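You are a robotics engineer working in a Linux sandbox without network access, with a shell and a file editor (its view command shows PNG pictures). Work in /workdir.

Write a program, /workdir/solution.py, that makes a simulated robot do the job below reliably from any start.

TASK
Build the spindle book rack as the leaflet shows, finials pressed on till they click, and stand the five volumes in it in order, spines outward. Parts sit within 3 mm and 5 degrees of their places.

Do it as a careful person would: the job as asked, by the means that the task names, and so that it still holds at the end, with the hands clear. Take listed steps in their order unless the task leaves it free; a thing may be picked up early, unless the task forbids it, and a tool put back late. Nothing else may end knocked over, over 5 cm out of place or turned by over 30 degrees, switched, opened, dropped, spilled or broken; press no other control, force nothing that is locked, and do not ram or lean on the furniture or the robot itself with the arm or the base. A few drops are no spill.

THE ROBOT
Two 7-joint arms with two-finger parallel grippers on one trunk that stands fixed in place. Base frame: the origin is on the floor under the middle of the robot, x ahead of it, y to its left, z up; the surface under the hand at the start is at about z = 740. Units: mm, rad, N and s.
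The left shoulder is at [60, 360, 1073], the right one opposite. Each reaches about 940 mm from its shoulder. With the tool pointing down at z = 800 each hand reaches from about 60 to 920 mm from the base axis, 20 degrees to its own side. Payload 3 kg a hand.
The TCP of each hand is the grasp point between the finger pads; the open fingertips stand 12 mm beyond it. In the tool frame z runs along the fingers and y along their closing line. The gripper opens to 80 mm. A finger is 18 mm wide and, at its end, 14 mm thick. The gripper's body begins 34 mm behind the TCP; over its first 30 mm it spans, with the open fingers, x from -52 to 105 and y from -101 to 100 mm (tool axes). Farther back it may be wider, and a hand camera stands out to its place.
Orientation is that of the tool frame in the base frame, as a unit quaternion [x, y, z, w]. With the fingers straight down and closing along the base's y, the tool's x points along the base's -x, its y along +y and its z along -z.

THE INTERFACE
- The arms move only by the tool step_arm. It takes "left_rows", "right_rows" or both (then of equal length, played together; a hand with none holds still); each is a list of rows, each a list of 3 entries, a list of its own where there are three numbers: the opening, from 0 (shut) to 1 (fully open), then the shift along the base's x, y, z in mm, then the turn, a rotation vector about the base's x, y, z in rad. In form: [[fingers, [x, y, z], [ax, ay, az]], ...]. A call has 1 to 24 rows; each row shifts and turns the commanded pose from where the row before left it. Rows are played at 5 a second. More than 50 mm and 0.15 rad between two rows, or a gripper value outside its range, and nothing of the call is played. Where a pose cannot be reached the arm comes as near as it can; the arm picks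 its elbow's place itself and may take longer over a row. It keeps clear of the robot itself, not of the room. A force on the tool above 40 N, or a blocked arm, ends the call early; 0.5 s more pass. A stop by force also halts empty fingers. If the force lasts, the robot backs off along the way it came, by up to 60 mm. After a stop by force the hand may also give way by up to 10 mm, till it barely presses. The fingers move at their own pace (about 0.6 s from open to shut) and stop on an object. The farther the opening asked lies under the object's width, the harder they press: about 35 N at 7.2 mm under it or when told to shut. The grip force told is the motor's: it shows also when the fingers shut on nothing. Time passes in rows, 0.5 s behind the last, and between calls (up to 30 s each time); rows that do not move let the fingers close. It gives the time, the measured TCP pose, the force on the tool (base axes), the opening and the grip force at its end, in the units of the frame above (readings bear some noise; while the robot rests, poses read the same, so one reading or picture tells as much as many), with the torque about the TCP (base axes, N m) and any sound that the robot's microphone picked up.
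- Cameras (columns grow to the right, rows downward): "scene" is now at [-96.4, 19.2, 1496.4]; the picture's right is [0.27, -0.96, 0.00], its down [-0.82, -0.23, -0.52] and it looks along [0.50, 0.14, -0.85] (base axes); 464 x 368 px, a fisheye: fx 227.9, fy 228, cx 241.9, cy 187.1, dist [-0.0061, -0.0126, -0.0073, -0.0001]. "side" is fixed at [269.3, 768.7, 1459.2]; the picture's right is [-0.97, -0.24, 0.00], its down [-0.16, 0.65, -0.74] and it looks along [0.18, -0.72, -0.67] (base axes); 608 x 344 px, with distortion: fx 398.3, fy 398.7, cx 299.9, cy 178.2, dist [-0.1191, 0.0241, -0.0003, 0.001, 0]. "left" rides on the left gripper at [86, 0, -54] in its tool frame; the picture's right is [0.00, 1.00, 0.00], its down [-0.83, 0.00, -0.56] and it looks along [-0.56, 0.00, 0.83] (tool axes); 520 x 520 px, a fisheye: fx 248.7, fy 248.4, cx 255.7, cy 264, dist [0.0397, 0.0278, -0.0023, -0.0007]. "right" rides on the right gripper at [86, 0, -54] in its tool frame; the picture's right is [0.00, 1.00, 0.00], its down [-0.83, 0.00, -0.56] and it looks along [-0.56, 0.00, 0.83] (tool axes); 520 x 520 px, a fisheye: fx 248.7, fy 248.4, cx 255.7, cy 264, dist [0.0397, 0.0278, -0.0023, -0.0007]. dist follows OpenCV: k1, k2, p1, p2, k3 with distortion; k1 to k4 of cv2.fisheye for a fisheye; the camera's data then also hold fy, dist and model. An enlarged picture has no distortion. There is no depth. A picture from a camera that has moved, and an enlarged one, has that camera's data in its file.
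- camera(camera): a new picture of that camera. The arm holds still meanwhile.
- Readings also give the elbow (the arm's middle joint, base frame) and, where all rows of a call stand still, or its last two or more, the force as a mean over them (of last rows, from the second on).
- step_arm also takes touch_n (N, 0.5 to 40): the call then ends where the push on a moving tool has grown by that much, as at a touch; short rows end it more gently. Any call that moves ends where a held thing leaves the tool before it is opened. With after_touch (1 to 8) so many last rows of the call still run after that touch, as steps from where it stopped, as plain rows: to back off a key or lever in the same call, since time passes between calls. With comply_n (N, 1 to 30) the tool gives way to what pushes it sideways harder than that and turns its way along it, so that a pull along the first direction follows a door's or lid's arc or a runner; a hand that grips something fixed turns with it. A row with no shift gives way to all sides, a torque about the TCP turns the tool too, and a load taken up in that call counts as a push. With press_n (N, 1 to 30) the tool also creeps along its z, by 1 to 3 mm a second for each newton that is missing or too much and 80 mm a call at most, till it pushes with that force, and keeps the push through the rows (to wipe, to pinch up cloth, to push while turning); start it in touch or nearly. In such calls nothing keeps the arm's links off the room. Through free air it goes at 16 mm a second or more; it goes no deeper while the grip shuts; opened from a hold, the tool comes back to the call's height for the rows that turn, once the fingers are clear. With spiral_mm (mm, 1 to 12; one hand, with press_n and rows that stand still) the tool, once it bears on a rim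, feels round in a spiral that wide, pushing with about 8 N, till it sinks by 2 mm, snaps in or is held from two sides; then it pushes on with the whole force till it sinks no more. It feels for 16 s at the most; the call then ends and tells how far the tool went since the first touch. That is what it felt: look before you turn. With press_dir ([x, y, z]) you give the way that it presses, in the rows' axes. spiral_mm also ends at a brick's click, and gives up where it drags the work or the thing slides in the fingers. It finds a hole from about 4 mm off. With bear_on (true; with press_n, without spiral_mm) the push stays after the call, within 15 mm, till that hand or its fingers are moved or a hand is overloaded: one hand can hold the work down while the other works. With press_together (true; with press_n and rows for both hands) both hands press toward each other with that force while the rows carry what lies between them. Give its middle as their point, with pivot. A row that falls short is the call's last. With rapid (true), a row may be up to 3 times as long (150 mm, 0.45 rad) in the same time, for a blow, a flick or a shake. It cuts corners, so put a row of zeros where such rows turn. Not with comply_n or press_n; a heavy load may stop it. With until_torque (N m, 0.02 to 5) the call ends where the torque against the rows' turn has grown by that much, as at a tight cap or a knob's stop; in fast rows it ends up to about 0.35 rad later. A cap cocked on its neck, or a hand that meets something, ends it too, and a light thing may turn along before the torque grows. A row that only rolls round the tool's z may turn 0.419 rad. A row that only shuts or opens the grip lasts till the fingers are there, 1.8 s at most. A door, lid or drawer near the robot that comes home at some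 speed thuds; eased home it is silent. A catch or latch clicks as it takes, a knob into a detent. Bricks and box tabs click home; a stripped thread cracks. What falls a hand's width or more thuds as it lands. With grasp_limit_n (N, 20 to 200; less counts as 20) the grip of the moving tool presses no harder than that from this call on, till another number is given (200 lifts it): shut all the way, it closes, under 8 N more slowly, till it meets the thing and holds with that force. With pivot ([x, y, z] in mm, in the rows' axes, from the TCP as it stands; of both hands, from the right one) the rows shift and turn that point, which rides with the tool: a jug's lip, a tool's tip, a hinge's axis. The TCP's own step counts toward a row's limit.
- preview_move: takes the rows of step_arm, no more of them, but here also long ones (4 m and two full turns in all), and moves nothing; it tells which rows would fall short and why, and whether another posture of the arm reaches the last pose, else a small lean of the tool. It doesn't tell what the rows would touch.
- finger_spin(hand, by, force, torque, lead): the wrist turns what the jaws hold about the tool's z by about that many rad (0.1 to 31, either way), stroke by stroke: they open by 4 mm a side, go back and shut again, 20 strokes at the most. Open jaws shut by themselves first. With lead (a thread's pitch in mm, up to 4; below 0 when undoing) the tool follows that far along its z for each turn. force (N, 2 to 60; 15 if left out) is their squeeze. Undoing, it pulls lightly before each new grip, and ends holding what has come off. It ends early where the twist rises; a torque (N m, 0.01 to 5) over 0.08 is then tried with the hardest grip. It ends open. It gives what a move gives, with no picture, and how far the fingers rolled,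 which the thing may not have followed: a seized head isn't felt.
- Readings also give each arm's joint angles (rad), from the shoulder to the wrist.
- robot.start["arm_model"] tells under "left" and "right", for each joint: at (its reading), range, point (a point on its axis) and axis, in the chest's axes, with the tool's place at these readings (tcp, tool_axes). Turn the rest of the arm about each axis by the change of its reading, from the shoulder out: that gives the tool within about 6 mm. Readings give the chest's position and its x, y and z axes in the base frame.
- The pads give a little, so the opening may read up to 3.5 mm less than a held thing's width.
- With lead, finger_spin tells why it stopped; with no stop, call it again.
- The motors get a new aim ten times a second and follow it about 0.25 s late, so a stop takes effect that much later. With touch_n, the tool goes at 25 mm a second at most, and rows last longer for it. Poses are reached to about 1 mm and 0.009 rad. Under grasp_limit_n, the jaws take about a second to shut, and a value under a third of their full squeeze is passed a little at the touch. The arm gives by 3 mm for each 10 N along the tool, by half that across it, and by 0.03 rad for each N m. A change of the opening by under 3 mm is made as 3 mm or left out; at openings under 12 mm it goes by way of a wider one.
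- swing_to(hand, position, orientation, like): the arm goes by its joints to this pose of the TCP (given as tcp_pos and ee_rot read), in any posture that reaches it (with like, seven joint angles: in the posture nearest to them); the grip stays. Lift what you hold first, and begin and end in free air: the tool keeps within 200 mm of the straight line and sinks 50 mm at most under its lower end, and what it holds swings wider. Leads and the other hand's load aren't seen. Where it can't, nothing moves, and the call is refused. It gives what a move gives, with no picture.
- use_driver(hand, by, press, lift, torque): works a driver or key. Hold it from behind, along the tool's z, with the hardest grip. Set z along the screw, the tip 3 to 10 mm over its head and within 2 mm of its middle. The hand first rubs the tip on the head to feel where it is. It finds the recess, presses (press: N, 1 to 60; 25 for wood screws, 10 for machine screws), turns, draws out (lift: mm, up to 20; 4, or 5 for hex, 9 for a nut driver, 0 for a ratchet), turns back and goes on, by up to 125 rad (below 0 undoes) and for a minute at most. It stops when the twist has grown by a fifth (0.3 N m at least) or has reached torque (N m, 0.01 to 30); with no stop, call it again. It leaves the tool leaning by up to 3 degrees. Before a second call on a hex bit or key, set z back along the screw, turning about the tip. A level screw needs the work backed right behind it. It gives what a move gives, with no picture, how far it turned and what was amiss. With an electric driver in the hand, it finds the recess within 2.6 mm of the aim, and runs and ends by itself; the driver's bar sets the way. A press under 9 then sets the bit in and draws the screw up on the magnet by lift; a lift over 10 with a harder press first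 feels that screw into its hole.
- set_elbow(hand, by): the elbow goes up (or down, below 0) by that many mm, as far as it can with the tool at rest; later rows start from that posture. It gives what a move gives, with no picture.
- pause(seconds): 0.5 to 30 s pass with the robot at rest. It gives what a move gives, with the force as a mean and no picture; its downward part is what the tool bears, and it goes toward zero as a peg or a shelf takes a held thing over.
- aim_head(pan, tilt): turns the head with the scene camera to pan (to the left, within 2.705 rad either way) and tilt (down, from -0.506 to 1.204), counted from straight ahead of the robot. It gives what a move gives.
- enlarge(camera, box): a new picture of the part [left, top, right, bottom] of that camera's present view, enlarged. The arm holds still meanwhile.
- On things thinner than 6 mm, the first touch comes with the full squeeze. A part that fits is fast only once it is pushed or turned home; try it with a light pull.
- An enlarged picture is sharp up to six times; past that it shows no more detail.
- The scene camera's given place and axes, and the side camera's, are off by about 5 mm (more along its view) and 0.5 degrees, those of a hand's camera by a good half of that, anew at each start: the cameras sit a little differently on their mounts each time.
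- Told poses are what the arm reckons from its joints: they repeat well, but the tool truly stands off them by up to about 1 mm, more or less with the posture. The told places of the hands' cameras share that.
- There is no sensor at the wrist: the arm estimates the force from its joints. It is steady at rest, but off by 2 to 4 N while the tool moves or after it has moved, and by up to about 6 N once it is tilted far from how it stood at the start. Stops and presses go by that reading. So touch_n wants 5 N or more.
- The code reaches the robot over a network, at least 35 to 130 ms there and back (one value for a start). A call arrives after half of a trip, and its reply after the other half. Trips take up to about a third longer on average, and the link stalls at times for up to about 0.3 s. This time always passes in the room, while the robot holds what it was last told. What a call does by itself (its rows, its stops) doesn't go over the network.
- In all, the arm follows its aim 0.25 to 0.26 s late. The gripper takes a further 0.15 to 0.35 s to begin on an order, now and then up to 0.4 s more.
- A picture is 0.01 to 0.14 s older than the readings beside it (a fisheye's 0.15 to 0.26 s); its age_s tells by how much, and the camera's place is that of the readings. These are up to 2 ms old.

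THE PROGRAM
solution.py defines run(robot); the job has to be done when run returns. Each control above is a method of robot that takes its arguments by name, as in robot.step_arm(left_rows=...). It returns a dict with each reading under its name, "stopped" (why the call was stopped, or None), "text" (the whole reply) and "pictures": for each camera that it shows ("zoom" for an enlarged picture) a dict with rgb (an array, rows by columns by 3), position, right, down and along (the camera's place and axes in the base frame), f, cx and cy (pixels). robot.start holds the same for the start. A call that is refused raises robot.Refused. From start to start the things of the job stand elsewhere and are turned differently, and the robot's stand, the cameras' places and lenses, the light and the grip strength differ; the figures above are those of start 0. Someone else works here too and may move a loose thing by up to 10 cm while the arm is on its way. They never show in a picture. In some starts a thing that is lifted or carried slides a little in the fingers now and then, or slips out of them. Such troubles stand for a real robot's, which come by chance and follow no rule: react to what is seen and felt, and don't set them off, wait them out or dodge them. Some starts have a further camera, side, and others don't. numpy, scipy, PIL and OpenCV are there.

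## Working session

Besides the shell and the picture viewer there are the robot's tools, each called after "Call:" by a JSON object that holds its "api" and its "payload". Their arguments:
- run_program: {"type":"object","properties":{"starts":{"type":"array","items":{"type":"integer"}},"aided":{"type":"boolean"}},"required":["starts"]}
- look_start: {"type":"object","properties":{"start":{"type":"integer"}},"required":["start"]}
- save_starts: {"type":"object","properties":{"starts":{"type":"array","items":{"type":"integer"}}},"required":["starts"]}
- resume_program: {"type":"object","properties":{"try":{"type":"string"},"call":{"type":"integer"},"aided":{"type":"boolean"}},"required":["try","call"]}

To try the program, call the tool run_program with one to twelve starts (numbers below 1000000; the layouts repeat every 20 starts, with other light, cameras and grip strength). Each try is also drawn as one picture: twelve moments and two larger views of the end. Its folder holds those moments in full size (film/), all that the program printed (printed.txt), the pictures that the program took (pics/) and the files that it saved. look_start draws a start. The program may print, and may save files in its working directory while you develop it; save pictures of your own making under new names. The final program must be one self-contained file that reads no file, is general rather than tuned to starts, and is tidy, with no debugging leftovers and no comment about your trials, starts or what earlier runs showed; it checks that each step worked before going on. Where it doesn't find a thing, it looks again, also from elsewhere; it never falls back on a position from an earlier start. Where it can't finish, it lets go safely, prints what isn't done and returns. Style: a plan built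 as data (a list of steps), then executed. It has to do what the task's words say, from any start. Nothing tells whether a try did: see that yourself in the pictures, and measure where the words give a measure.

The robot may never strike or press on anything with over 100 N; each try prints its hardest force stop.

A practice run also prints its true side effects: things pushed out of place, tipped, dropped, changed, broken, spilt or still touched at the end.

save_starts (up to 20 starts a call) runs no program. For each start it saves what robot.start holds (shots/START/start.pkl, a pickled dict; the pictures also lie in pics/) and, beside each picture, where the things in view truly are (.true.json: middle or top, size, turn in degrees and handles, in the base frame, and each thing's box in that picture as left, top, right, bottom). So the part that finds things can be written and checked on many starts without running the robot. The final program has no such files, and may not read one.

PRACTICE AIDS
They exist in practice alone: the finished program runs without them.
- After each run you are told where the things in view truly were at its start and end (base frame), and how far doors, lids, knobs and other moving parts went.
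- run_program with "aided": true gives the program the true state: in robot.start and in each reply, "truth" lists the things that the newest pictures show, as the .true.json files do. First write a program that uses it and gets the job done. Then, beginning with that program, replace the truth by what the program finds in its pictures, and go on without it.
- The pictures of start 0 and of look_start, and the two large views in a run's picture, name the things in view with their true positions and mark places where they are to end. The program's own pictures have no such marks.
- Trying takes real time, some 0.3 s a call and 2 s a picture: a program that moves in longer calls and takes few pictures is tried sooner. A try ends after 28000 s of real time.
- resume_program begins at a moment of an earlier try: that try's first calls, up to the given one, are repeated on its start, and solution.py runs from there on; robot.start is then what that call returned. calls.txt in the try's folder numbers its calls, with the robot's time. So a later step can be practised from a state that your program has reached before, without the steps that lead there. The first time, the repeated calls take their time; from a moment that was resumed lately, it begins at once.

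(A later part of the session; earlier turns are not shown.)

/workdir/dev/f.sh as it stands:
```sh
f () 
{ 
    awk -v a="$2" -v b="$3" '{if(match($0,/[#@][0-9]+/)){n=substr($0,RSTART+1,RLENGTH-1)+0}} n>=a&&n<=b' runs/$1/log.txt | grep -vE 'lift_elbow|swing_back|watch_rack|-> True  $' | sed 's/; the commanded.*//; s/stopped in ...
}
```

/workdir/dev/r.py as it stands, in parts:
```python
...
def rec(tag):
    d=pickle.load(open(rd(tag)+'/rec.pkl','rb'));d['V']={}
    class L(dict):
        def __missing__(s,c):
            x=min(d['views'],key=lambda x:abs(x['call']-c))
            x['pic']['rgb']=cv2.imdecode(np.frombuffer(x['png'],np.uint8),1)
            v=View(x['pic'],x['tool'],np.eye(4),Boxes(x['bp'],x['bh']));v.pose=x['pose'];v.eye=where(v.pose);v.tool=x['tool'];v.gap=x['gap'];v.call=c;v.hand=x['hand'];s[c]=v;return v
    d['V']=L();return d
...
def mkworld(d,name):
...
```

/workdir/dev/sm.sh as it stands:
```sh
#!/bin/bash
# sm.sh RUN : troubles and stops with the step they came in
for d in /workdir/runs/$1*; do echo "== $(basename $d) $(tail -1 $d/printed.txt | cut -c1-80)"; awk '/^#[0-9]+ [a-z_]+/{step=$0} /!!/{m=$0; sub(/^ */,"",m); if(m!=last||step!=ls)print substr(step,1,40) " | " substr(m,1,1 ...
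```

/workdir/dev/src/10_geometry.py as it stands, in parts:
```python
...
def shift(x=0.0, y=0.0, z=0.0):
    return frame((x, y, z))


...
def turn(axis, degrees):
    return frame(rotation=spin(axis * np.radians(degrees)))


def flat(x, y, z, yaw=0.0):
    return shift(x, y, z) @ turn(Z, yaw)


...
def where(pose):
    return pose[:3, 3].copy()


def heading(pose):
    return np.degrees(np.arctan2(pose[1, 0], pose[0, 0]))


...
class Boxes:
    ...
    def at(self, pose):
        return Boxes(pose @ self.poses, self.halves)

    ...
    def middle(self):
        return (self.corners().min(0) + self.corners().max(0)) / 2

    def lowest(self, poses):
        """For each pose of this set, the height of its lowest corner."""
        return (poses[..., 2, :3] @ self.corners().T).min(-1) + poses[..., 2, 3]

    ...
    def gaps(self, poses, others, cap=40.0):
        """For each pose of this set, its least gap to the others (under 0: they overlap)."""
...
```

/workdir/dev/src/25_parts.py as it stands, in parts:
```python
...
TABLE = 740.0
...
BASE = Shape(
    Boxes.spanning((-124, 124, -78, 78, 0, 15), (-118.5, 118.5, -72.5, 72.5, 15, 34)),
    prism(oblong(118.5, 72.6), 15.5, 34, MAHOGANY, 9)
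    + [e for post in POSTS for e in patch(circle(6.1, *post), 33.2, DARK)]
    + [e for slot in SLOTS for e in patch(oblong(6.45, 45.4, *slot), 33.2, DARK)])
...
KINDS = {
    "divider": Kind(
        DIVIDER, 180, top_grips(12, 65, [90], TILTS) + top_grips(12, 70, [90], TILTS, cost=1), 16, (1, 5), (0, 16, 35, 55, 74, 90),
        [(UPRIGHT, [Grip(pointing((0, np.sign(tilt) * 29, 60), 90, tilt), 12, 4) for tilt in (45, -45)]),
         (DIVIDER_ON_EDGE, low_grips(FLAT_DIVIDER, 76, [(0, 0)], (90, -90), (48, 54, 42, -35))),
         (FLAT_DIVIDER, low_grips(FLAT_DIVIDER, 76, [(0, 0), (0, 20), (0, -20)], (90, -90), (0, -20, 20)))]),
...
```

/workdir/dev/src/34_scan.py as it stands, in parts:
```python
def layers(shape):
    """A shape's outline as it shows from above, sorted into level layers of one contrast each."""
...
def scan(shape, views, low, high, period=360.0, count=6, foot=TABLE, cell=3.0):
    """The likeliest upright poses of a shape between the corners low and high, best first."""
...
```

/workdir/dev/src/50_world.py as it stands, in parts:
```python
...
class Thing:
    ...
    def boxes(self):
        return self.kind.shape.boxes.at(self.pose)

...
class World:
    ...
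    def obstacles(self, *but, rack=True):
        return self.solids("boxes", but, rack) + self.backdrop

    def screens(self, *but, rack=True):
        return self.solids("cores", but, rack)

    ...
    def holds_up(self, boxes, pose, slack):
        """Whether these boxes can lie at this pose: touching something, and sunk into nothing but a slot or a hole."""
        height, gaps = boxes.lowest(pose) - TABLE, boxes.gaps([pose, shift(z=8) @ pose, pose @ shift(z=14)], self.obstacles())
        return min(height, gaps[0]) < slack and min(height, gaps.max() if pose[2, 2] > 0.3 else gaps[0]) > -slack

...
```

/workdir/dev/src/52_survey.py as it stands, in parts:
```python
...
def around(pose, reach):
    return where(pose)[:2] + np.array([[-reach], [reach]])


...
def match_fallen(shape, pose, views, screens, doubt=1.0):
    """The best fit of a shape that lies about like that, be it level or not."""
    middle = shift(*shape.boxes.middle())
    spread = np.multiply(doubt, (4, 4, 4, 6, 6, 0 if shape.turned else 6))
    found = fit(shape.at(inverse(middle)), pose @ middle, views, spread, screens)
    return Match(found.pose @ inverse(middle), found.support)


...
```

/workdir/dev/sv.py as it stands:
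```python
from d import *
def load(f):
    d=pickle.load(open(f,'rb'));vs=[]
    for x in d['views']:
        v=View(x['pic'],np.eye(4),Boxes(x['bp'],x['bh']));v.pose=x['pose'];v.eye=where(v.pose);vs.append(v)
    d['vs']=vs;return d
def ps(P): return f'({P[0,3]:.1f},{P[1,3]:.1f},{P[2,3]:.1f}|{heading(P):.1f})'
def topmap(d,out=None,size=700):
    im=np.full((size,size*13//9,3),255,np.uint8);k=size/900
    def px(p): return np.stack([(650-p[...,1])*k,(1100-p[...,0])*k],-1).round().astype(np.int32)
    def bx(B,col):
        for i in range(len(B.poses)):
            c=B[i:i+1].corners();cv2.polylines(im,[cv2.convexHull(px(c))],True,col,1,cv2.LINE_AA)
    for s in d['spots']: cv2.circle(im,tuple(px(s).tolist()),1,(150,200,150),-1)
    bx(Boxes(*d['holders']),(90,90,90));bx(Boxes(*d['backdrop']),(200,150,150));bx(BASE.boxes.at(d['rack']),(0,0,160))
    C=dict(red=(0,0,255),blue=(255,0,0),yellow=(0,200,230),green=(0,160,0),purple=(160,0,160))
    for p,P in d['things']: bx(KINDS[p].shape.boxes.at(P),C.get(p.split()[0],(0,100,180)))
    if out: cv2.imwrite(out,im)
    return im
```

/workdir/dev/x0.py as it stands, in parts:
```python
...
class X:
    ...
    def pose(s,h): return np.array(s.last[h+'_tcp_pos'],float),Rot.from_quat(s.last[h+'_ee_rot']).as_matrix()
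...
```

```bash
cd /workdir && . dev/f.sh; f 056_start310 715 790 190 | grep -v "^ *fallen" | head -50; grep -a "finial" runs/056_start310/log.txt | tail -3 | cut -c1-200;  f 056_start317 825 870 190 | grep -v "^ *fallen" | head -50; dev/py dev/r.py 056_start310 map-1 785 779n 056_start317 map-7 map-6
```

```text
   re_rack @716 s0.76 d[0.1,0.0,-0.4] r[0.0,0.0,-0.0] T[0.0,0.4,0.4] y0 t0
   inspect @716 s0.75 d[-0.3,-0.2,-0.8] r[0.0,0.2,-0.5] T[-0.3,-0.4,0.4] y0 t0
   -> (-0.3,-0.2,-0.8|-0.5)  
   #718 step_arm {'touch_n': 12} STOP row 15 (right hand): the force on the tool changed by as much as was asked
  #719 inspect right right rail
   re_rack @721 s0.75 d[-0.1,0.1,-0.5] r[0.0,0.0,0.1] T[0.3,0.3,0.5] y0 t0
   inspect @721 s0.71 d[-0.3,0.0,-0.8] r[-0.0,-0.0,-0.3] T[0.8,-0.4,0.5] y0 t0
   -> (-0.3,0.0,-0.8|-0.3)  
  -> (0.09,(-0.3,0.0,-0.8|-0.3))  
#721 install back left finial
 #721 grasp finial(483.6,-103.1,749.0|-72.1) Way[right c5.8 [490.0,-122.0,756.0] yaw-72 lean[-0.0,48.0] rel0.0]
  resting @727 s0.79 d[1.3,-0.2,24.2] r[-177.8,-0.0,9.3]
  resting @727 s0.80 d[-0.0,0.4,-0.2] r[4.1,0.0,-0.2]
  resting @727 s0.39 d[1.4,3.3,26.5] r[150.4,0.0,-7.9]
  _finial @727 s0.80 d[-0.0,0.4,-0.2] r[4.1,0.0,-0.2]
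  !! the finial lies otherwise than it did
 !! the finial lies otherwise than it did
#727 recover 0
#730 install back left finial
 #730 grasp finial(490.8,-126.2,749.0|105.8) Way[right c5.7 [485.0,-107.0,756.0] yaw106 lean[0.0,48.0] rel0.0]
  resting @737 s0.78 d[-0.1,0.5,-1.0] r[-0.1,0.0,0.0]
  resting @737 s0.78 d[-0.0,-0.9,-0.4] r[-5.1,0.0,0.3]
  resting @737 s0.31 d[-0.1,1.0,-1.8] r[0.7,0.0,-0.0]
  _finial @737 s0.78 d[-0.0,-0.9,-0.4] r[-5.1,0.0,0.3]
  -> None gap17.9 
 #741 bring right back left finial
  !! the finial slipped out of the jaws
 !! the finial slipped out of the jaws
#745 recover 1
 #748 search finial(725.0,152.6,895.9|42.5) 150
  #770 find_fallen (.,.)
   -> M(696.7,142.4,778.5|-0.3) s0.78t87 M(717.0,139.9,756.9|0.0) s0.56t1 M(706.9,140.8,767.6|0.0) s0.55t3  
  search @787 s0.64 d[-3.2,0.4,-0.3] r[1.4,1.7,0.0]
#787 install back left finial
 #787 detour finial(696.2,142.9,781.6|7.7) back left finial
  -> (NOWAY,NOWAY)  
 !! the finial cannot be got at
#787 recover 2
#789 install back left finial
 #789 detour finial(696.2,142.9,781.6|7.7) back left finial
  -> (NOWAY,NOWAY)  
 !! the finial cannot be got at
#789 recover 3
 #801 detour finial(696.2,142.9,781.6|7.7) back left finial
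 !! the finial cannot be got at
<run_path>.Trouble: the finial cannot be got at
  load @825 s0.59 d[0.0,0.0,0.0] r[-0.0,0.0,0.0]
  load @828 s0.80 d[-0.0,0.0,0.2] r[-0.0,0.0,-0.0]
  ure_pin @828 s0.60 d[-0.4,0.8,-0.2] r[0.0,0.0,0.0]
  load @831 s0.82 d[-0.0,-0.0,-0.0] r[-0.0,0.0,-0.0]
  ure_pin @831 s0.63 d[0.1,0.1,-0.1] r[0.0,0.0,0.0]
 #831 push_on left Way[left c9.3 [575.0,165.0,866.0] yaw0 lean[0.0,-33.0] rel0]
   #833 step_arm {'touch_n': 7} STOP row 8 (left hand): the force on the tool changed by as much as was asked
   #834 step_arm {'touch_n': 28} STOP None SOUND snap heard: snap
  -> True F[-0.2,0.4,23.9] gap17.4 
   #836 OFF left d[6.8,1.5,9.3] r[-0.2,1.0,0.3] q [0.45,0.25,-0.2,2.33,-1.54,0.11,1.78] plan [0.27,0.22,-0.02,2.34,-1.56,0.15,1.79] time_s: 1306.5 left_tcp_pos: [575.6,166.5,893.6] left_ee_r
 #836 inspect left front left finial
  re_rack @838 s0.68 d[0.1,0.4,-0.4] r[0.0,0.0,0.1] T[-0.6,-0.2,0.4] y0 t0
  inspect @838 s0.79 d[-0.1,0.4,-0.3] r[-0.1,0.1,0.0]
  -> (-0.1,0.4,-0.3|-0.0)  
#838 install front right finial
 #838 detour finial(680.1,-104.8,748.0|31.0) front right finial
  -> (NOWAY,NOWAY)  
 !! the finial cannot be got at
#838 recover 0
#841 install front right finial
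 #841 detour finial(680.1,-104.8,748.0|31.0) front right finial
  -> (NOWAY,NOWAY)  
 !! the finial cannot be got at
#841 recover 1
#843 install front right finial
 #843 detour finial(680.1,-104.8,748.0|31.0) front right finial
  -> (NOWAY,NOWAY)  
 !! the finial cannot be got at
#843 recover 2
#845 install front right finial
 #845 detour finial(680.1,-104.8,748.0|31.0) front right finial
  -> (NOWAY,NOWAY)  
 !! the finial cannot be got at
#845 recover 3
#847 install front right finial
 #847 detour finial(680.1,-104.8,748.0|31.0) front right finial
  -> (NOWAY,NOWAY)  
 !! the finial cannot be got at
#847 recover 4
#849 install front right finial
 #849 detour finial(680.1,-104.8,748.0|31.0) front right finial
  -> (NOWAY,NOWAY)  
 !! the finial cannot be got at
#849 recover 5
#851 install front right finial
 #851 push finial(680.1,-104.8,748.0|31.0) Way[right c14.3 [674.0,-85.0,762.0] yaw75 lean[-0.0,-20.0] rel0.0]
  resting @862 s0.76 d[-0.0,-0.6,0.6] r[1.3,0.0,0.0]
  resting @862 s0.71 d[-0.0,1.8,-0.1] r[9.6,0.0,-0.5]
  resting @862 s0.35 d[0.1,-0.7,1.0] r[1.0,0.0,-0.1]
  _finial @862 s0.76 d[-0.0,-0.6,0.6] r[1.3,0.0,0.0]
```

View /workdir/tmp/o.png

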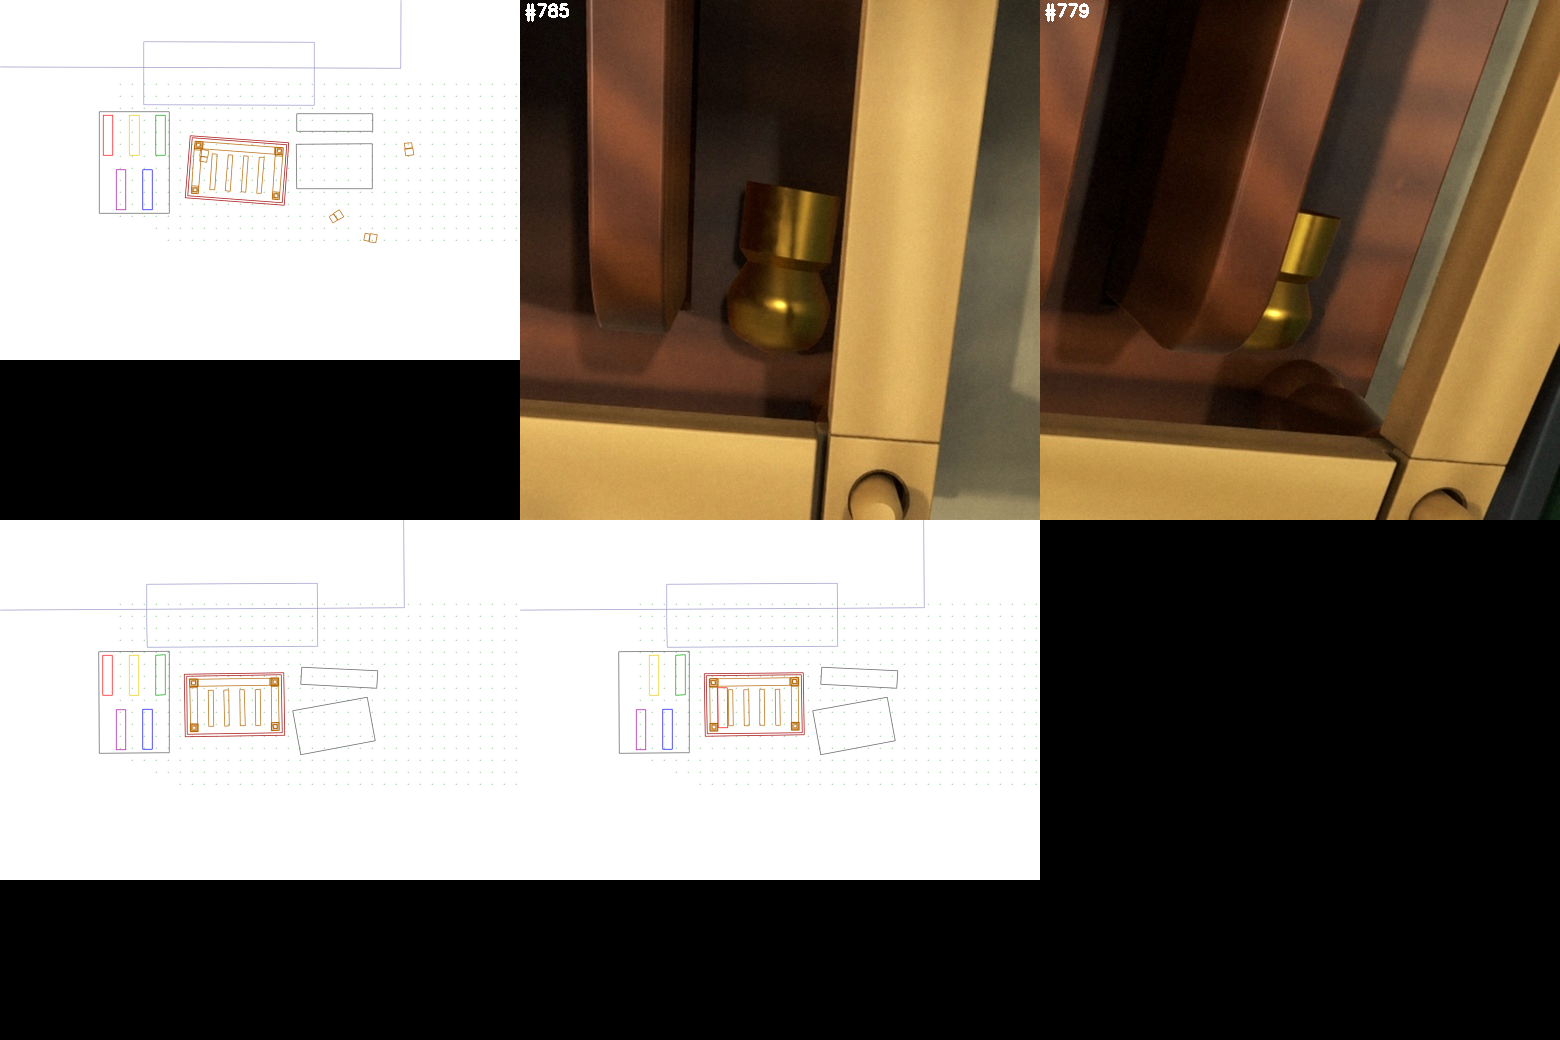

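```bash
cd /workdir && cat dev/slips.py; ls runs | cut -c1-3 | uniq -c | tail -22 | tr '\n' ' '; for r in 040 041 042 043 044 045 046 047 048 049 050; do dev/py dev/slips.py $r 2>&1 | cut -c1-170; done | head -90
```

```text
import glob,re,sys
for f in sorted(sum((glob.glob(f'/workdir/runs/{a}*/log.txt') for a in sys.argv[1:]),[])):
    out=[];part=''
    for l in open(f):
        m=re.search(r'grasp ([a-z ]+)\(',l)
        if m:part=m[1]
        m=re.search(r'load @(\d+) s([\d.]+) d\[(.*?)\] r\[(.*?)\]',l)
        if m:
            v=[float(x) for x in m[3].split(',')];r=[float(x) for x in m[4].split(',')]
            if sum(x*x for x in v)**.5>3.8 or max(map(abs,r))>7: out.append(f'{part}@{m[1]} {v}{r}')
        if 'held thing left' in l: out.append(f'OUT {part} {l.split()[0]} {re.search(r"row \d+",l)[0]}')
    if out:print(f[-20:-8],*out,sep='\n   ')
      1 035       1 036       4 037       1 038       8 039       8 040       5 041       1 042       8 043      12 044       8 045      12 046       6 047       6 048      12 049      12 050       1 051       1 052       1 053       1 054       1 055      12 056 040_start112
   spindle@314 [0.6, -0.4, -14.8][0.2, -0.2, 0.0]
   OUT long rail #344 row 7
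   OUT long rail #405 row 6
040_start116
   OUT finial #572 row 16
040_start118
   OUT blue volume #843 row 5
   OUT blue volume #910 row 5
   OUT green volume #1053 row 5
   OUT green volume #1119 row 5
041_start124
   divider@164 [0.1, 3.5, 1.7][1.5, -0.0, 0.2]
   purple volume@897 [0.8, -1.5, -3.9][-0.7, -0.2, 0.1]
041_start136
   spindle@332 [-0.3, -1.2, -20.3][0.4, 0.2, 0.0]
   OUT finial #972 row 4
042_start118
   OUT blue volume #843 row 5
   OUT blue volume #913 row 5
   OUT green volume #1036 row 5
   OUT green volume #1102 row 5
043_start100
   OUT long rail #94 row 11
   blue volume@488 [0.0, -10.4, -0.1][-4.1, 0.1, 0.2]
   blue volume@493 [0.0, -5.8, 2.0][-2.9, -0.1, -0.2]
   OUT green volume #554 row 5
043_start107
   spindle@315 [-1.7, 2.9, 3.2][1.6, 0.6, -0.0]
043_start113
   OUT spindle #337 row 5
044_start200
   OUT divider #166 row 9
044_start204
   divider@268 [-0.1, 0.0, -17.9][-0.1, 0.0, 0.0]
   OUT spindle #336 row 5
   OUT long rail #500 row 7
   short rail@619 [-2.1, -0.0, -3.2][-0.0, 4.0, -0.2]
044_start206
   OUT red volume #692 row 7
044_start216
   OUT finial #541 row 4
   OUT finial #711 row 15
   OUT finial #805 row 5
045_start227
   divider@196 [0.1, 3.8, 2.0][1.4, 0.0, -0.0]
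   divider@251 [0.3, 3.8, 3.1][6.0, -0.3, -0.2]
   divider@274 [0.2, 7.9, 1.4][7.4, -0.1, -0.1]
   divider@277 [0.2, 8.3, 1.5][7.9, -0.0, -0.2]
045_start230
   OUT divider #92 row 5
045_start233
   divider@251 [0.1, 3.8, 0.8][4.8, -0.1, -0.0]
045_start234
   OUT divider #109 row 5
   divider@143 [-0.2, -0.1, -20.6][-0.2, 0.2, 0.1]
045_start239
   OUT divider #140 row 4
046_start200
   OUT divider #136 row 10
   OUT divider #192 row 4
   OUT divider #297 row 5
046_start208
   OUT divider #239 row 4
   divider@292 [2.9, -3.1, 0.2][0.0, -0.2, -1.9]
   OUT divider #367 row 2
   OUT divider #434 row 2
   OUT divider #501 row 3
   OUT divider #573 row 4
046_start216
   OUT red volume #847 row 6
046_start240
   OUT long rail #96 row 23
046_start242
   OUT finial #537 row 4
046_start247
   OUT long rail #97 row 5
   long rail@418 [0.5, 0.1, 4.5][-0.1, -2.0, 0.1]
   OUT finial #653 row 22
   OUT red volume #989 row 9
049_start200
   OUT divider #237 row 4
   divider@365 [0.0, 4.8, 0.4][3.0, 0.1, 0.0]
   OUT divider #409 row 3
   red volume@1129 [1.0, 1.3, -12.9][0.3, -0.3, 0.0]
049_start208
   blue volume@759 [0.2, -1.1, -15.1][-0.5, -0.1, -0.2]
049_start211
   divider@228 [0.3, 9.9, 2.0][7.3, -0.1, -0.0]
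   divider@233 [0.1, -8.3, -1.9][-7.3, -0.2, -0.0]
```

```bash
cd /workdir && for r in 047 048 049 050; do dev/py dev/slips.py $r 2>&1 | grep -v "@" | cut -c1-170; done | tr '\n' ' ' | sed 's/  */ /g; s/ 0\([0-9][0-9]_\)/\n0\1/g'; echo; dev/sm.sh 049 4 | cut -c1-150; dev/sm.sh 050 4 | cut -c1-150
```

```text
049_start200 OUT divider #237 row 4 OUT divider #409 row 3
049_start208
049_start211 OUT divider #257 row 6 OUT long rail #520 row 6 OUT finial #736 row 19
049_start242 OUT finial #161 row 20 OUT finial #222 row 24 OUT purple volume #1176 row 10
049_start247 OUT long rail #159 row 6 OUT divider #292 row 18 OUT finial #690 row 15
049_start250
049_start253
049_start257 OUT divider #281 row 5 OUT finial #861 row 6
049_start258
049_start259 OUT finial #933 row 5 OUT yellow volume #1101 row 3 OUT green volume #1154 row 3
050_start246
050_start257 OUT divider #247 row 4
050_start258 OUT finial #681 row 10
050_start259 OUT short rail #1208 row 5 OUT short rail #1375 row 5
050_start262 OUT long rail #455 row 4 OUT finial #724 row 5 OUT finial #885 row 4
050_start263
050_start264 OUT finial #833 row 8 OUT green volume #1142 row 5
050_start266 OUT divider #275 row 7 OUT long rail #510 row 5
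050_start272 OUT long rail #415 row 5 OUT blue volume #833 row 4 
== 049_start200 off: 0 clicks 4 332 MB
#220 install divider 2 | !! the right hand was stopped on its way
#272 install divider 2 | !! the divider 2 does not sit right
#324 install divider 2 | !! the divider 2 does not sit right
#397 install divider 2 | !! the left hand was stopped on its way
== 049_start208 off: 0 clicks 4 323 MB
== 049_start211 off: volume 1:[0.0, -2.9, 0.0]t0 1 clicks 4 312 MB
#245 install divider 2 | !! the right hand was stopped on its way
#508 install back rail | !! the right hand was stopped on its way
#722 install back right finial | !! the right hand was stopped on its way
== 049_start242 off: 0 clicks 4 317 MB
#103 make_room | !! the left hand was stopped on its way
#205 make_room | !! the left hand was stopped on its way
#544 install back rail | !! the back rail does not sit right
#731 install back left finial | !! the finial lies otherwise than it did
== 049_start246 off: 0 clicks 4 316 MB
#488 install left rail | !! the left rail does not sit right
#598 install right rail | !! the right rail does not sit right
#682 install right rail | !! the right rail does not sit right
#950 install front right finial | !! the finial lies otherwise than it did
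== 049_start247 off: 0 clicks 4 361 MB
#103 make_room | !! the right hand was stopped on its way
#280 install divider 3 | !! the right hand was stopped on its way
#668 install back left finial | !! the finial lies otherwise than it did
#676 install back left finial | !! the right hand was stopped on its way
== 049_start250 off: 0 clicks 4 312 MB
#628 install back left finial | !! the finial lies otherwise than it did
== 049_start253 off: 0 clicks 4 314 MB
#556 install right rail | !! the short rail is not where it was
#733 install front left finial | !! the left hand finds no free way
#876 install volume 1 | !! the volume 1 does not sit right
== 049_start254 off: 0 clicks 4 312 MB
#584 install back right finial | !! the finial lies otherwise than it did
== 049_start257 off: volume 1:[-236.3, 86.5, -28.0]t0 volume 2:[-178.9, -51.2, -28.0]t0 volume 3
#269 install divider 3 | !! the right hand was stopped on its way
#601 install right rail | !! the short rail is not where it was
#849 install front right finial | !! the right hand was stopped on its way
#896 install front right finial | !! the finial is not where it was
== 049_start258 off: right rail:[0.6, 1.4, 4.0]t4 volume 1:[-235.7, 59.6, -28.0]t0 volume 2:[-16
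#599 install back right finial | !! the rack is not where it was
#626 install back right finial | !! the rack is not where it was
#639 install back right finial | !! the rack is not where it was
#652 install back right finial | !! the rack is not where it was
== 049_start259 off: volume 2:[-2.8, 1.0, 0.0]t0 volume 3:[39.0, -1.0, 0.0]t0 volume 4:[-204.2, 
#294 install divider 4 | !! the divider 4 does not sit right
#367 install divider 4 | !! the divider 4 does not sit right
#888 install front right finial | !! the finial did not come along
#1138 install volume 4 | !! the left hand was stopped on its way
== 050_start246 off: 0 clicks 4 310 MB
#792 install front right finial | !! the finial lies otherwise than it did
== 050_start257 off: divider 2:[-39.5, 0.0, 0.0]t0 divider 3:[-78.7, 0.0, 0.0]t0 divider 4:[-117
#235 install divider 2 | !! the divider slipped out of the jaws
#369 install divider 2 | !! the divider is not where it was
#534 install divider 2 | !! the divider is not where it was
#818 install divider 2 | !! the divider is not where it was
== 050_start258 off: 0 clicks 4 320 MB
#667 install front left finial | !! the finial slipped out of the jaws
== 050_start259 off: front left spindle:[0.5, -4.8, 1.0]t6 back rail:[1.0, 3.0, 16.0]t12 left ra
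#287 install divider 3 | !! the divider 3 does not sit right
#369 install divider 3 | !! the divider 3 does not sit right
#444 install divider 3 | !! the divider 3 does not sit right
#492 install divider 3 | !! the divider 3 does not sit right
== 050_start261 off: 0 clicks 4 327 MB
#644 install front left finial | !! the finial lies otherwise than it did
== 050_start262 off: 0 clicks 4 321 MB
#441 install back rail | !! the long rail slipped out of the jaws
#707 install back right finial | !! the finial slipped out of the jaws
#761 install back right finial | !! the finial lies otherwise than it did
#872 install front right finial | !! the finial slipped out of the jaws
== 050_start263 off: 0 clicks 4 320 MB
#438 install back rail | !! the long rail is not where it was
#491 install back rail | !! the long rail cannot be got at
#493 install back rail | !! the long rail cannot be got at
#495 install back rail | !! the long rail cannot be got at
== 050_start264 off: 0 clicks 4 323 MB
#109 make_room | !! the long rail is not where it was
#500 install back rail | !! the back rail does not go in
#802 install back right finial | !! the left hand finds no free way
#815 install back right finial | !! the finial slipped out of the jaws
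== 050_start265 off: 0 clicks 4 313 MB
== 050_start266 off: back rail:[536.7, -91.6, -90.0]t90 left rail:[11.3, -158.5, -92.0]t0 right 
#263 install divider 3 | !! the divider slipped out of the jaws
#500 install back rail | !! the long rail slipped out of the jaws
#629 install back rail | !! the long rail is not where it was
#758 install back rail | !! the long rail is not where it was
== 050_start269 off: 0 clicks 4 321 MB
#674 install front left finial | !! the finial lies otherwise than it did
#728 install front right finial | !! the finial lies otherwise than it did
== 050_start272 off: 0 clicks 4 313 MB
#405 install back rail | !! the long rail slipped out of the jaws
#715 install front right finial | !! the finial lies otherwise than it did
#821 install volume 2 | !! the blue volume slipped out of the jaws
```

```bash
cd /workdir && for r in 043_start100 044_start206 046_start216 046_start247 049_start259; do dev/sm.sh $r 0 | cut -c1-200; done; . dev/f.sh; f 056_start313 1050 1180 200 | grep -v "^ *fallen" | head -24; tail -5 runs/056_start313/log.txt | cut -c1-600; dev/py dev/r.py 056_start313 1063n 1070n 1077n 1084n map-1
```

```text
== 043_start100 
== 044_start206 off: volume 2:[-2.7, 1.3, 0.0]t0 1 clicks 4 313 MB
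== 046_start216 off: 0 clicks 4 319 MB
== 046_start247 off: 0 clicks 4 346 MB
== 049_start259 off: volume 2:[-2.8, 1.0, 0.0]t0 volume 3:[39.0, -1.0, 0.0]t0 volume 4:[-204.2, 
 #1055 inspect left volume 1
  re_rack @1057 s0.58 d[0.1,0.3,-0.1] r[0.0,0.0,-0.0] T[0.0,-0.3,0.1] y1 t0
  inspect @1057 s0.76 d[-0.2,1.6,-0.6] r[0.5,0.0,0.2] T[-0.1,-0.6,0.1] y1 t0
  -> (-0.2,1.6,-0.6|0.2)  
#1057 install volume 2
 #1057 grasp blue volume(476.8,332.5,746.0|-89.9) Way[left c3.3 [477.0,332.0,882.0] yaw0 lean[0.0,0.0] rel0.0]
  resting @1063 s0.90 d[0.2,0.0,0.1] r[0.0,0.0,-0.1]
  -> None gap23.9 
 #1067 bring left volume 2
   #1069 step_arm {} STOP None SOUND thud heard: thud
  !! the blue volume slipped out of the jaws
 !! the blue volume slipped out of the jaws
#1070 recover 0
 #1073 search blue volume(508.6,240.7,940.1|-90.1) 110
  #1090 find_fallen (.,.)
   -> M(523.7,113.4,841.0|108.6) s0.32t23 M(614.7,225.4,808.2|-87.5) s0.31t27 M(426.3,125.9,761.6|92.6) s0.30t6  (3s)
  search @1107 s0.26 d[-3.3,0.0,-0.2] r[1.9,2.7,-0.3]
  search @1123 s0.29 d[-4.6,-2.7,-5.2] r[-2.0,-0.7,-5.5]
 #1123 look_round
#1175 install volume 2
 !! no blue volume is to be seen
#1175 recover 1
 #1177 search blue volume(508.6,240.7,940.1|-90.1) 150
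FINAL right rail [1.5, 0.3, 0.0] 0
FINAL volume 1 [2.3, 1.3, 0.0] 2
FINAL volume 2 [-95.7, -42.7, -23.0] 21
FINAL volume 3 [-253.8, 76.4, -28.0] 0
FINAL volume 4 [-227.1, 75.3, -28.0] 0
```

View /workdir/tmp/o.png

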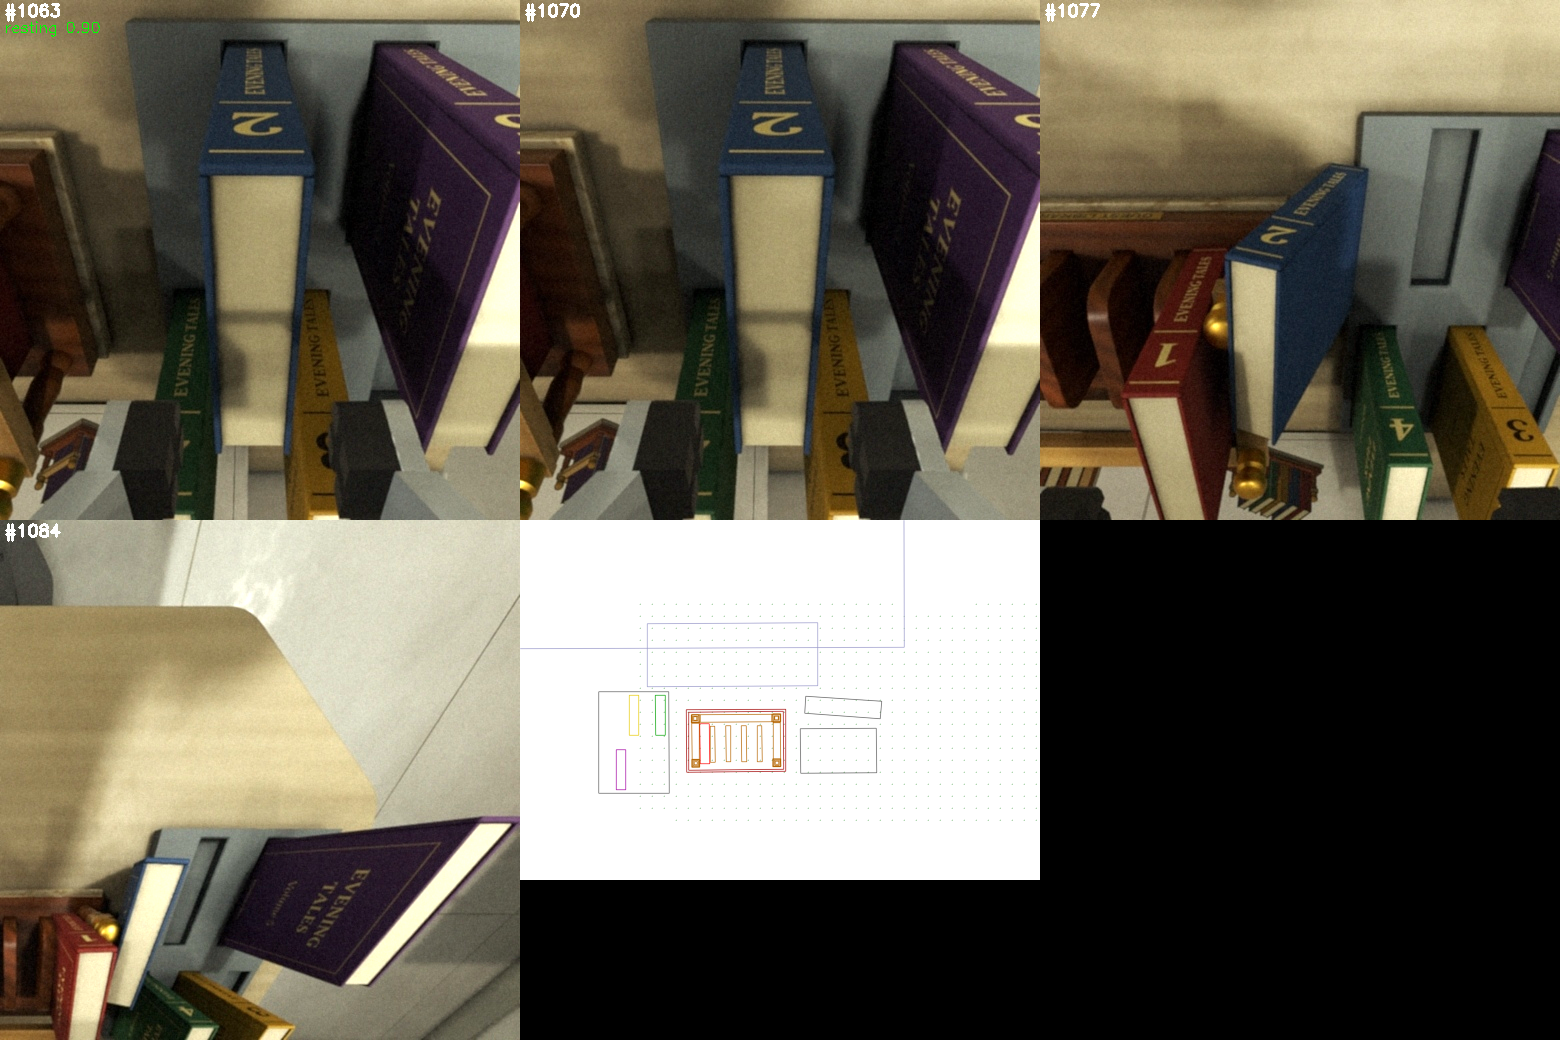

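```bash
cd /workdir && cat dev/src/34_scan.py; sed -n 40,122p dev/src/32_fit.py; cat dev/fall.py | head -40
```

```text
def layers(shape):
    """A shape's outline as it shows from above, sorted into level layers of one contrast each."""
    edges = [e for e in shape.outline(np.array([1.0, 1.0, 1e4])) if e[5].any() and abs(e[1, 2]) < 0.8]
    for axis, profile, contrast in shape.turned:
        if axis[2, 2] > 0.9 and profile[-1][0] - profile[0][0] > 20:
            heights, radii = np.transpose(profile)
            for z in np.arange(heights[0] + 4, heights[-1], 12):
                edges += list(moved(patch(circle(np.interp(z, heights, radii), sides=8), z, contrast, 99), axis))
    groups = {}
    for e in edges:
        groups.setdefault((round(e[0, 2] / 6), *e[5]), []).append(e)
    return [np.array(group) for group in groups.values() if len(group) >= 0.04 * len(edges)]


def slope_field(views, points, contrast):
    """How a colour rises over a level grid of points, as complex numbers up to size 1, averaged over the views."""
    total, weights = 0, 0.1
    for view in views:
        level = (view.colour(points) @ contrast).astype(np.float32)
        slope = (cv2.Sobel(level, cv2.CV_32F, 0, 1) + 1j * cv2.Sobel(level, cv2.CV_32F, 1, 0)) / 4
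        some = points[::3, ::3]
        weight = view.shows(some) * (350 / length(some - view.eye)) ** 2
        weight = cv2.resize(weight, level.shape[::-1])
        total, weights = total + weight * slope / np.hypot(np.abs(slope), 0.2), weights + weight
    return total / weights


def scan(shape, views, low, high, period=360.0, count=6, foot=TABLE, cell=3.0):
    """The likeliest upright poses of a shape between the corners low and high, best first."""
    groups = layers(shape)
    radius = max(length(group[:, 0, :2]).max() for group in groups)
    origin = np.subtract(low[:2], radius)
    size = [cv2.getOptimalDFTSize(int((high[k] - low[k] + 2 * radius) / cell) + 1) for k in (0, 1)]
    grid = origin + cell * np.moveaxis(np.indices(size), 0, -1)
    spectra = [fft.fft2(slope_field(views, np.dstack([grid, np.full(size, foot + group[:, 0, 2].mean())]),
                                    group[0, 5]).astype(np.complex64)) for group in groups]
    yaws = np.arange(0, period, min(20, np.degrees(1.8 * cell / radius)))
    top, top_yaw = np.full(size, -1.0), np.zeros(size)
    for yaw in yaws:
        product = 0
        for group, spectrum in zip(groups, spectra):
            edges = moved(group, turn(Z, yaw))
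            template = np.zeros(size, np.complex64)
            np.add.at(template, tuple(np.round(edges[:, 0, :2] / cell).astype(int).T), -unit(edges[:, 2, :2]) @ (1, 1j))
            product = product + spectrum * fft.fft2(template).conj()
        score = fft.ifft2(product).real / sum(map(len, groups))
        top_yaw[score > top] = yaw
        top = np.maximum(top, score)
    top[((grid < low[:2]) | (grid > high[:2])).any(-1)] = -1
    found = []
    for _ in range(count):
        peak = np.unravel_index(np.argmax(top), size)
        found.append(Match(flat(*grid[peak], foot, top_yaw[peak]), float(top[peak])))
        top[length(grid - grid[peak]) < 15] = -1
    return found


    return found


def adjust(staging, spread):
    """The unknowns that best lay the staged shapes' edges on the pictures, and the share of the edges that are then
    met. staging(unknowns) lists (view, shape, its pose in the camera's frame, what may hide it);
    spread tells how far each unknown is likely to lie from 0."""
    guess, support = np.zeros(len(spread)), 0.0
    for width, tries in ((1.0, 700), (0.25, 60)):
        found = gather(staging, guess, spread)
        if not found:
            break
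        steps = [edge_steps(view, spots, normals, contrasts, 2.6 * width * length(slopes) + 4)
                 for view, spots, normals, contrasts, slopes, _ in found]
        places, weights = (np.concatenate(part).astype(np.float32) for part in zip(*steps))
        contrasts, slopes, scales = (np.concatenate([f[k] for f in found]) for k in (3, 4, 5))
        fine = np.maximum(0.7, 0.3 * scales)
        trust = min(0.5, 40 * len(found) / len(places))

        def meet(changes, blur):
            misses = places - (changes @ slopes.T).astype(np.float32)[..., None]
            return misses, weights * np.exp(-0.5 * (misses / blur[:, None].astype(np.float32)) ** 2)

        def merit(changes, blur):
            met = meet(changes, blur)[1].max(-1)
            return trust * np.log(met + 0.15).sum(1) - 0.5 * ((guess + changes) ** 2).sum(1)

        changes = np.random.default_rng(0).normal(0, width, (tries, len(spread))) * (np.arange(tries) > 0)[:, None]
        rough = np.hypot(fine, 0.2 * width * length(slopes))
        changes = changes[np.argsort(-merit(changes, rough))[:8]]
        for share in (1, 1, 0.7, 0.7, 0.45, 0.45, 0.25, 0.25, 0.1, 0.1, 0, 0, 0):
            blur = fine + share * (rough - fine)
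            misses, met = meet(changes, blur)
            met = trust * met / (met.sum(-1, keepdims=True) + 0.15) / blur[:, None] ** 2
            system = np.einsum("sn,ni,nj->sij", met.sum(-1), slopes, slopes, optimize=True) + np.eye(len(spread))
            changes += np.linalg.solve(system, ((met * misses).sum(-1) @ slopes - guess - changes)[..., None])[..., 0]
        change = changes[np.argmax(merit(changes, fine))]
        guess = guess + change
        known = contrasts.any(1)
        support = float(meet(change[None], 2 * fine)[1].max(-1)[0, known].sum() / max(known.sum(), 12))
    return guess * spread, support


SEEN, GLIMPSED = 0.55, 0.4  # the support from which on a shape counts as found, and as being where it should be


@dataclass
class Match:
    """A pose for a shape, and the share of its edges that the pictures bear out."""
    pose: np.ndarray
    support: float


def best(matches):
    return max(matches, key=lambda match: match.support, default=Match(np.eye(4), 0.0))


def ranked(matches):
    return sorted(matches, key=lambda match: -match.support)


def fit(shape, pose, views, spread, screens=Boxes()):
    """Moves a shape onto what the views show. spread holds its doubt: mm along, and degrees about, its own axes."""
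    spread = np.r_[spread[:3], np.radians(spread[3:])]
    free = np.eye(6)[spread > 0]
    cameras = [(view, inverse(view.pose) @ pose, view.blinds + screens) for view in views]

    def staging(unknowns):
        change = nudge(unknowns @ free)
        return [(view, shape, seen @ change, hiding) for view, seen, hiding in cameras]

    unknowns, support = adjust(staging, spread[spread > 0])
    return Match(pose @ nudge(unknowns @ free), support)


def refit(shape, pose, views, spread, starts, screens=Boxes()):
    """Fits a shape that is most likely still at this pose, but may have moved: about as far as one of the starts."""
    steady = fit(shape, pose, views, np.minimum(spread, (0.8, 0.8, 0.8, 0.4, 0.4, 0.4)), screens)
    shifted = max((fit(shape, pose @ start, views, spread, screens) for start in starts),
                  key=lambda match: match.support - (distance(match.pose, pose) + angle(match.pose, pose) / 2) / 200)
    return shifted if shifted.support > steady.support + 0.04 else steady


# cases of fallen parts from drop tests
from r import *
import re,time
def cases(pat='043'):
    for f in sorted(glob.glob(f'/workdir/runs/{pat}*/log.txt')):
        tag=f.split('/')[-2];out=[]
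        for l in open(f):
            if l.startswith('DROPPED'): m=re.match(r'DROPPED (.*) row.*?over \[(.*?)\]',l);out.append(dict(tag=tag,part=m[1],spot=np.array(m[2].split(),float),landed=[]))
            elif l.startswith('LOOK') and out and 'calls' not in out[-1]: out[-1]['calls']=eval(l[5:])
            elif l.startswith('LANDED') and out:
                m=re.match(r'LANDED (.*?) \[.*tilt (\d+) \[(.*?)\] \[(.*?)\]',l);out[-1]['landed'].append((m[1],int(m[2]),np.array(eval(m[4]))))
        for c in out:
            c['landed']=[x for x in c['landed'] if x[0]==c['part']]
            if c['landed'] and 'calls' in c: yield c
RE={}
def setup(c):
    d=RE.get(c['tag']) or rec(c['tag']);RE.clear();RE[c['tag']]=d
    k=next(i for i,(n,s) in enumerate(d['states']) if s['call']>=c['calls'][-1]);W,hands=mkworld(d,k)
    return W,hands,[d['V'][x] for x in c['calls']]
def crop(v,centre,shape=None,P=None,W=None,half=55,size=220):
    p=v.project(centre);k=size/(2*half);M=np.array([[k,0,size/2-k*p[0]],[0,k,size/2-k*p[1]]])
    im=np.clip(cv2.warpAffine(v.lens['rgb'][:,:,::-1].copy(),M,(size,size),flags=cv2.INTER_CUBIC)*1.5,0,255).astype(np.uint8)
    if shape is not None:
        e=moved(shape.outline(apply(inverse(P),v.eye)),P)
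        for q in v.project(e[:,0]): cv2.circle(im,tuple(((M[:,:2]@q+M[:,2])*8).round().astype(int).tolist()),8,(0,255,0),-1,cv2.LINE_AA,3)
    return im
if __name__=='__main__':
    ims=[]
    for i,c in enumerate(cases()):
        if 'volume' in c['part']:continue
        W,h,V=setup(c);n,t,x=c['landed'][0];v=min(V,key=lambda v:length(v.project(x)-(256,200)));im=crop(v,x);cv2.putText(im,f'{i} t{t} z{x[2]:.0f}',(3,14),0,.5,(0,255,255));ims.append(im)
    mont(ims,'/workdir/tmp/o.png',7)
```

```bash
cd /workdir && cat > tmp/a.py <<'E'
from r import *
import time
d=rec('056_start313')
W,hands=mkworld(d,-1)
cs=[v['call'] for v in d['views'] if 1073<=v['call']<=1090];print(cs)
V=[d['V'][c] for c in cs]
kind=KINDS['blue volume'];shape=kind.shape
reg=around(shift(508.6,240.7),110)
for lean in (0,12,-12,18,-18,25,-25):
  for level in (0,8):
    rest = turn(Y, lean) @ shift(*-shape.boxes.middle())
    rest = shift(z=-shape.boxes.lowest(rest)) @ rest
    ms=scan(shape.at(rest), V, *reg, 360, 4, TABLE + level)
    print(lean,level,[(shape.boxes.at(m.pose@rest).middle().round().tolist(),round(heading(m.pose)),round(m.support,2),W.holds_up(shape.boxes,m.pose@rest,8)) for m in ms[:2]])
P=flat(496,244,822,-90)@turn(Y,21)@shift(z=-71)
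m=match_fallen(shape,P,V,W.screens());print(m.support,shape.boxes.at(m.pose).middle(),heading(m.pose),shape.boxes.lowest(m.pose),W.holds_up(shape.boxes,m.pose,5), shape.boxes.gaps(m.pose,W.obstacles()))
print([ (len(g),g[0,0,2].round(),g[0,5]) for g in layers(shape.at(turn(Y,21)))])
E
dev/py tmp/a.py
```

```text
[1078, 1082, 1086, 1090]
0 0 [([499.0, 223.0, 811.0], -89, 0.45, np.False_), ([502.0, 148.0, 811.0], 176, 0.36, np.False_)]
0 8 [([496.0, 223.0, 819.0], -89, 0.52, np.False_), ([553.0, 175.0, 819.0], -89, 0.37, np.False_)]
12 0 [([498.0, 233.0, 812.0], -94, 0.49, np.False_), ([498.0, 209.0, 812.0], 87, 0.47, np.False_)]
12 8 [([498.0, 236.0, 820.0], -94, 0.57, np.True_), ([498.0, 209.0, 820.0], 87, 0.57, np.False_)]
-12 0 [([498.0, 209.0, 812.0], -88, 0.49, np.False_), ([498.0, 236.0, 812.0], 92, 0.47, np.False_)]
-12 8 [([498.0, 233.0, 820.0], 87, 0.59, np.False_), ([495.0, 209.0, 820.0], -94, 0.56, np.False_)]
18 0 [([498.0, 239.0, 811.0], -93, 0.46, np.False_), ([615.0, 335.0, 811.0], 175, 0.41, np.False_)]
18 8 [([498.0, 242.0, 819.0], -93, 0.69, np.True_), ([498.0, 203.0, 819.0], 87, 0.52, np.False_)]
-18 0 [([498.0, 242.0, 811.0], 93, 0.46, np.False_), ([615.0, 332.0, 811.0], -11, 0.4, np.False_)]
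-18 8 [([498.0, 242.0, 819.0], 87, 0.65, np.True_), ([495.0, 203.0, 819.0], -93, 0.52, np.False_)]
25 0 [([566.0, 139.0, 809.0], 91, 0.42, np.False_), ([578.0, 340.0, 809.0], 0, 0.38, np.False_)]
25 8 [([500.0, 247.0, 817.0], -96, 0.53, np.False_), ([497.0, 193.0, 817.0], 86, 0.48, np.False_)]
-25 0 [([566.0, 139.0, 809.0], -86, 0.39, np.False_), ([578.0, 337.0, 809.0], -172, 0.39, np.False_)]
-25 8 [([500.0, 247.0, 817.0], 86, 0.55, np.False_), ([500.0, 193.0, 817.0], -91, 0.49, np.False_)]
0.805855007346617 [496.83 244.38 821.86] -92.45507651588004 750.816861636593 False [-9.62]
[(8, np.float64(4.0), array([-0.3, -0.9, -1.2])), (8, np.float64(128.0), array([-0.3, -0.9, -1.2])), (27, np.float64(133.0), array([1., 0., 0.])), (21, np.float64(126.0), array([1., 0., 0.]))]
```

```bash
cd /workdir && cat >> tmp/a.py <<'E'
print('----')
for t in W.things: 
    g=shape.boxes.gaps(m.pose,t.boxes)[0]
    if g<5: print(t.part,t.seat and t.seat.name,g)
print(shape.boxes.gaps(m.pose,W.holders.boxes),shape.boxes.gaps(m.pose,BASE.boxes.at(W.rack)), where(W.rack),heading(W.rack))
print(W.holders.boxes.poses[:,:3,3])
E
dev/py tmp/a.py | sed -n '/----/,$p'; grep -a "FINAL\|FRAME" runs/056_start313/log.txt | cut -c1-200; cat runs/056_start313/printed.txt | cut -c1-300 | tail; grep -a "re_rack" runs/056_start313/log.txt | tail -3
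```

```text
----
spindle front left spindle 3.1551964978799116
short rail left rail -0.3414789544053747
finial front left finial -9.618045638926429
[2.95] [17.59] [548.98 110.25 739.86] -89.56712652073928
[[ 523.88 -145.63  746.75]
 [ 632.14 -157.06  748.75]
 [ 544.73  365.65  747.5 ]]
FINAL divider 1 [0.7, 1.0, 0.0] 2
FINAL divider 2 [-0.5, 0.4, 0.0] 0
FINAL divider 3 [0.3, -0.3, 0.0] 0
FINAL divider 4 [0.1, -0.0, 0.0] 0
FINAL back left spindle [0.5, 1.8, 0.0] 0
FINAL back right spindle [1.5, 0.2, 0.0] 0
FINAL front left spindle [2.5, 0.7, 0.0] 3
FINAL front right spindle [0.5, 0.2, 0.0] 0
FINAL back rail [2.0, 1.0, 0.0] 0
FINAL left rail [2.5, 1.8, 0.0] 2
FINAL right rail [1.5, 0.3, 0.0] 0
FINAL volume 1 [2.3, 1.3, 0.0] 2
FINAL volume 2 [-95.7, -42.7, -23.0] 21
FINAL volume 3 [-253.8, 76.4, -28.0] 0
FINAL volume 4 [-227.1, 75.3, -28.0] 0
volume 2 <run_path>.Trouble: no blue volume is to be seen
off: front left spindle:[2.5, 0.7, 0.0]t3 left rail:[2.5, 1.8, 0.0]t2 volume 2:[-95.7, -42.7, -23.0]t21 volume 3:[-253.8, 76.4, -28.0]t0 5 clicks 4 316 MB
  re_rack @1046 s0.56 d[-0.6, 0.1, -0.4] r[0.0, 0.0, -0.1] T[-0.3, -0.4, 0.4] y1 t0
  re_rack @1049 s0.55 d[0.0, -0.6, -0.6] r[0.0, 0.0, 0.0] T[0.3, -0.4, 0.6] y1 t0
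  re_rack @1057 s0.58 d[0.1, 0.3, -0.1] r[0.0, 0.0, -0.0] T[0.0, -0.3, 0.1] y1 t0
```

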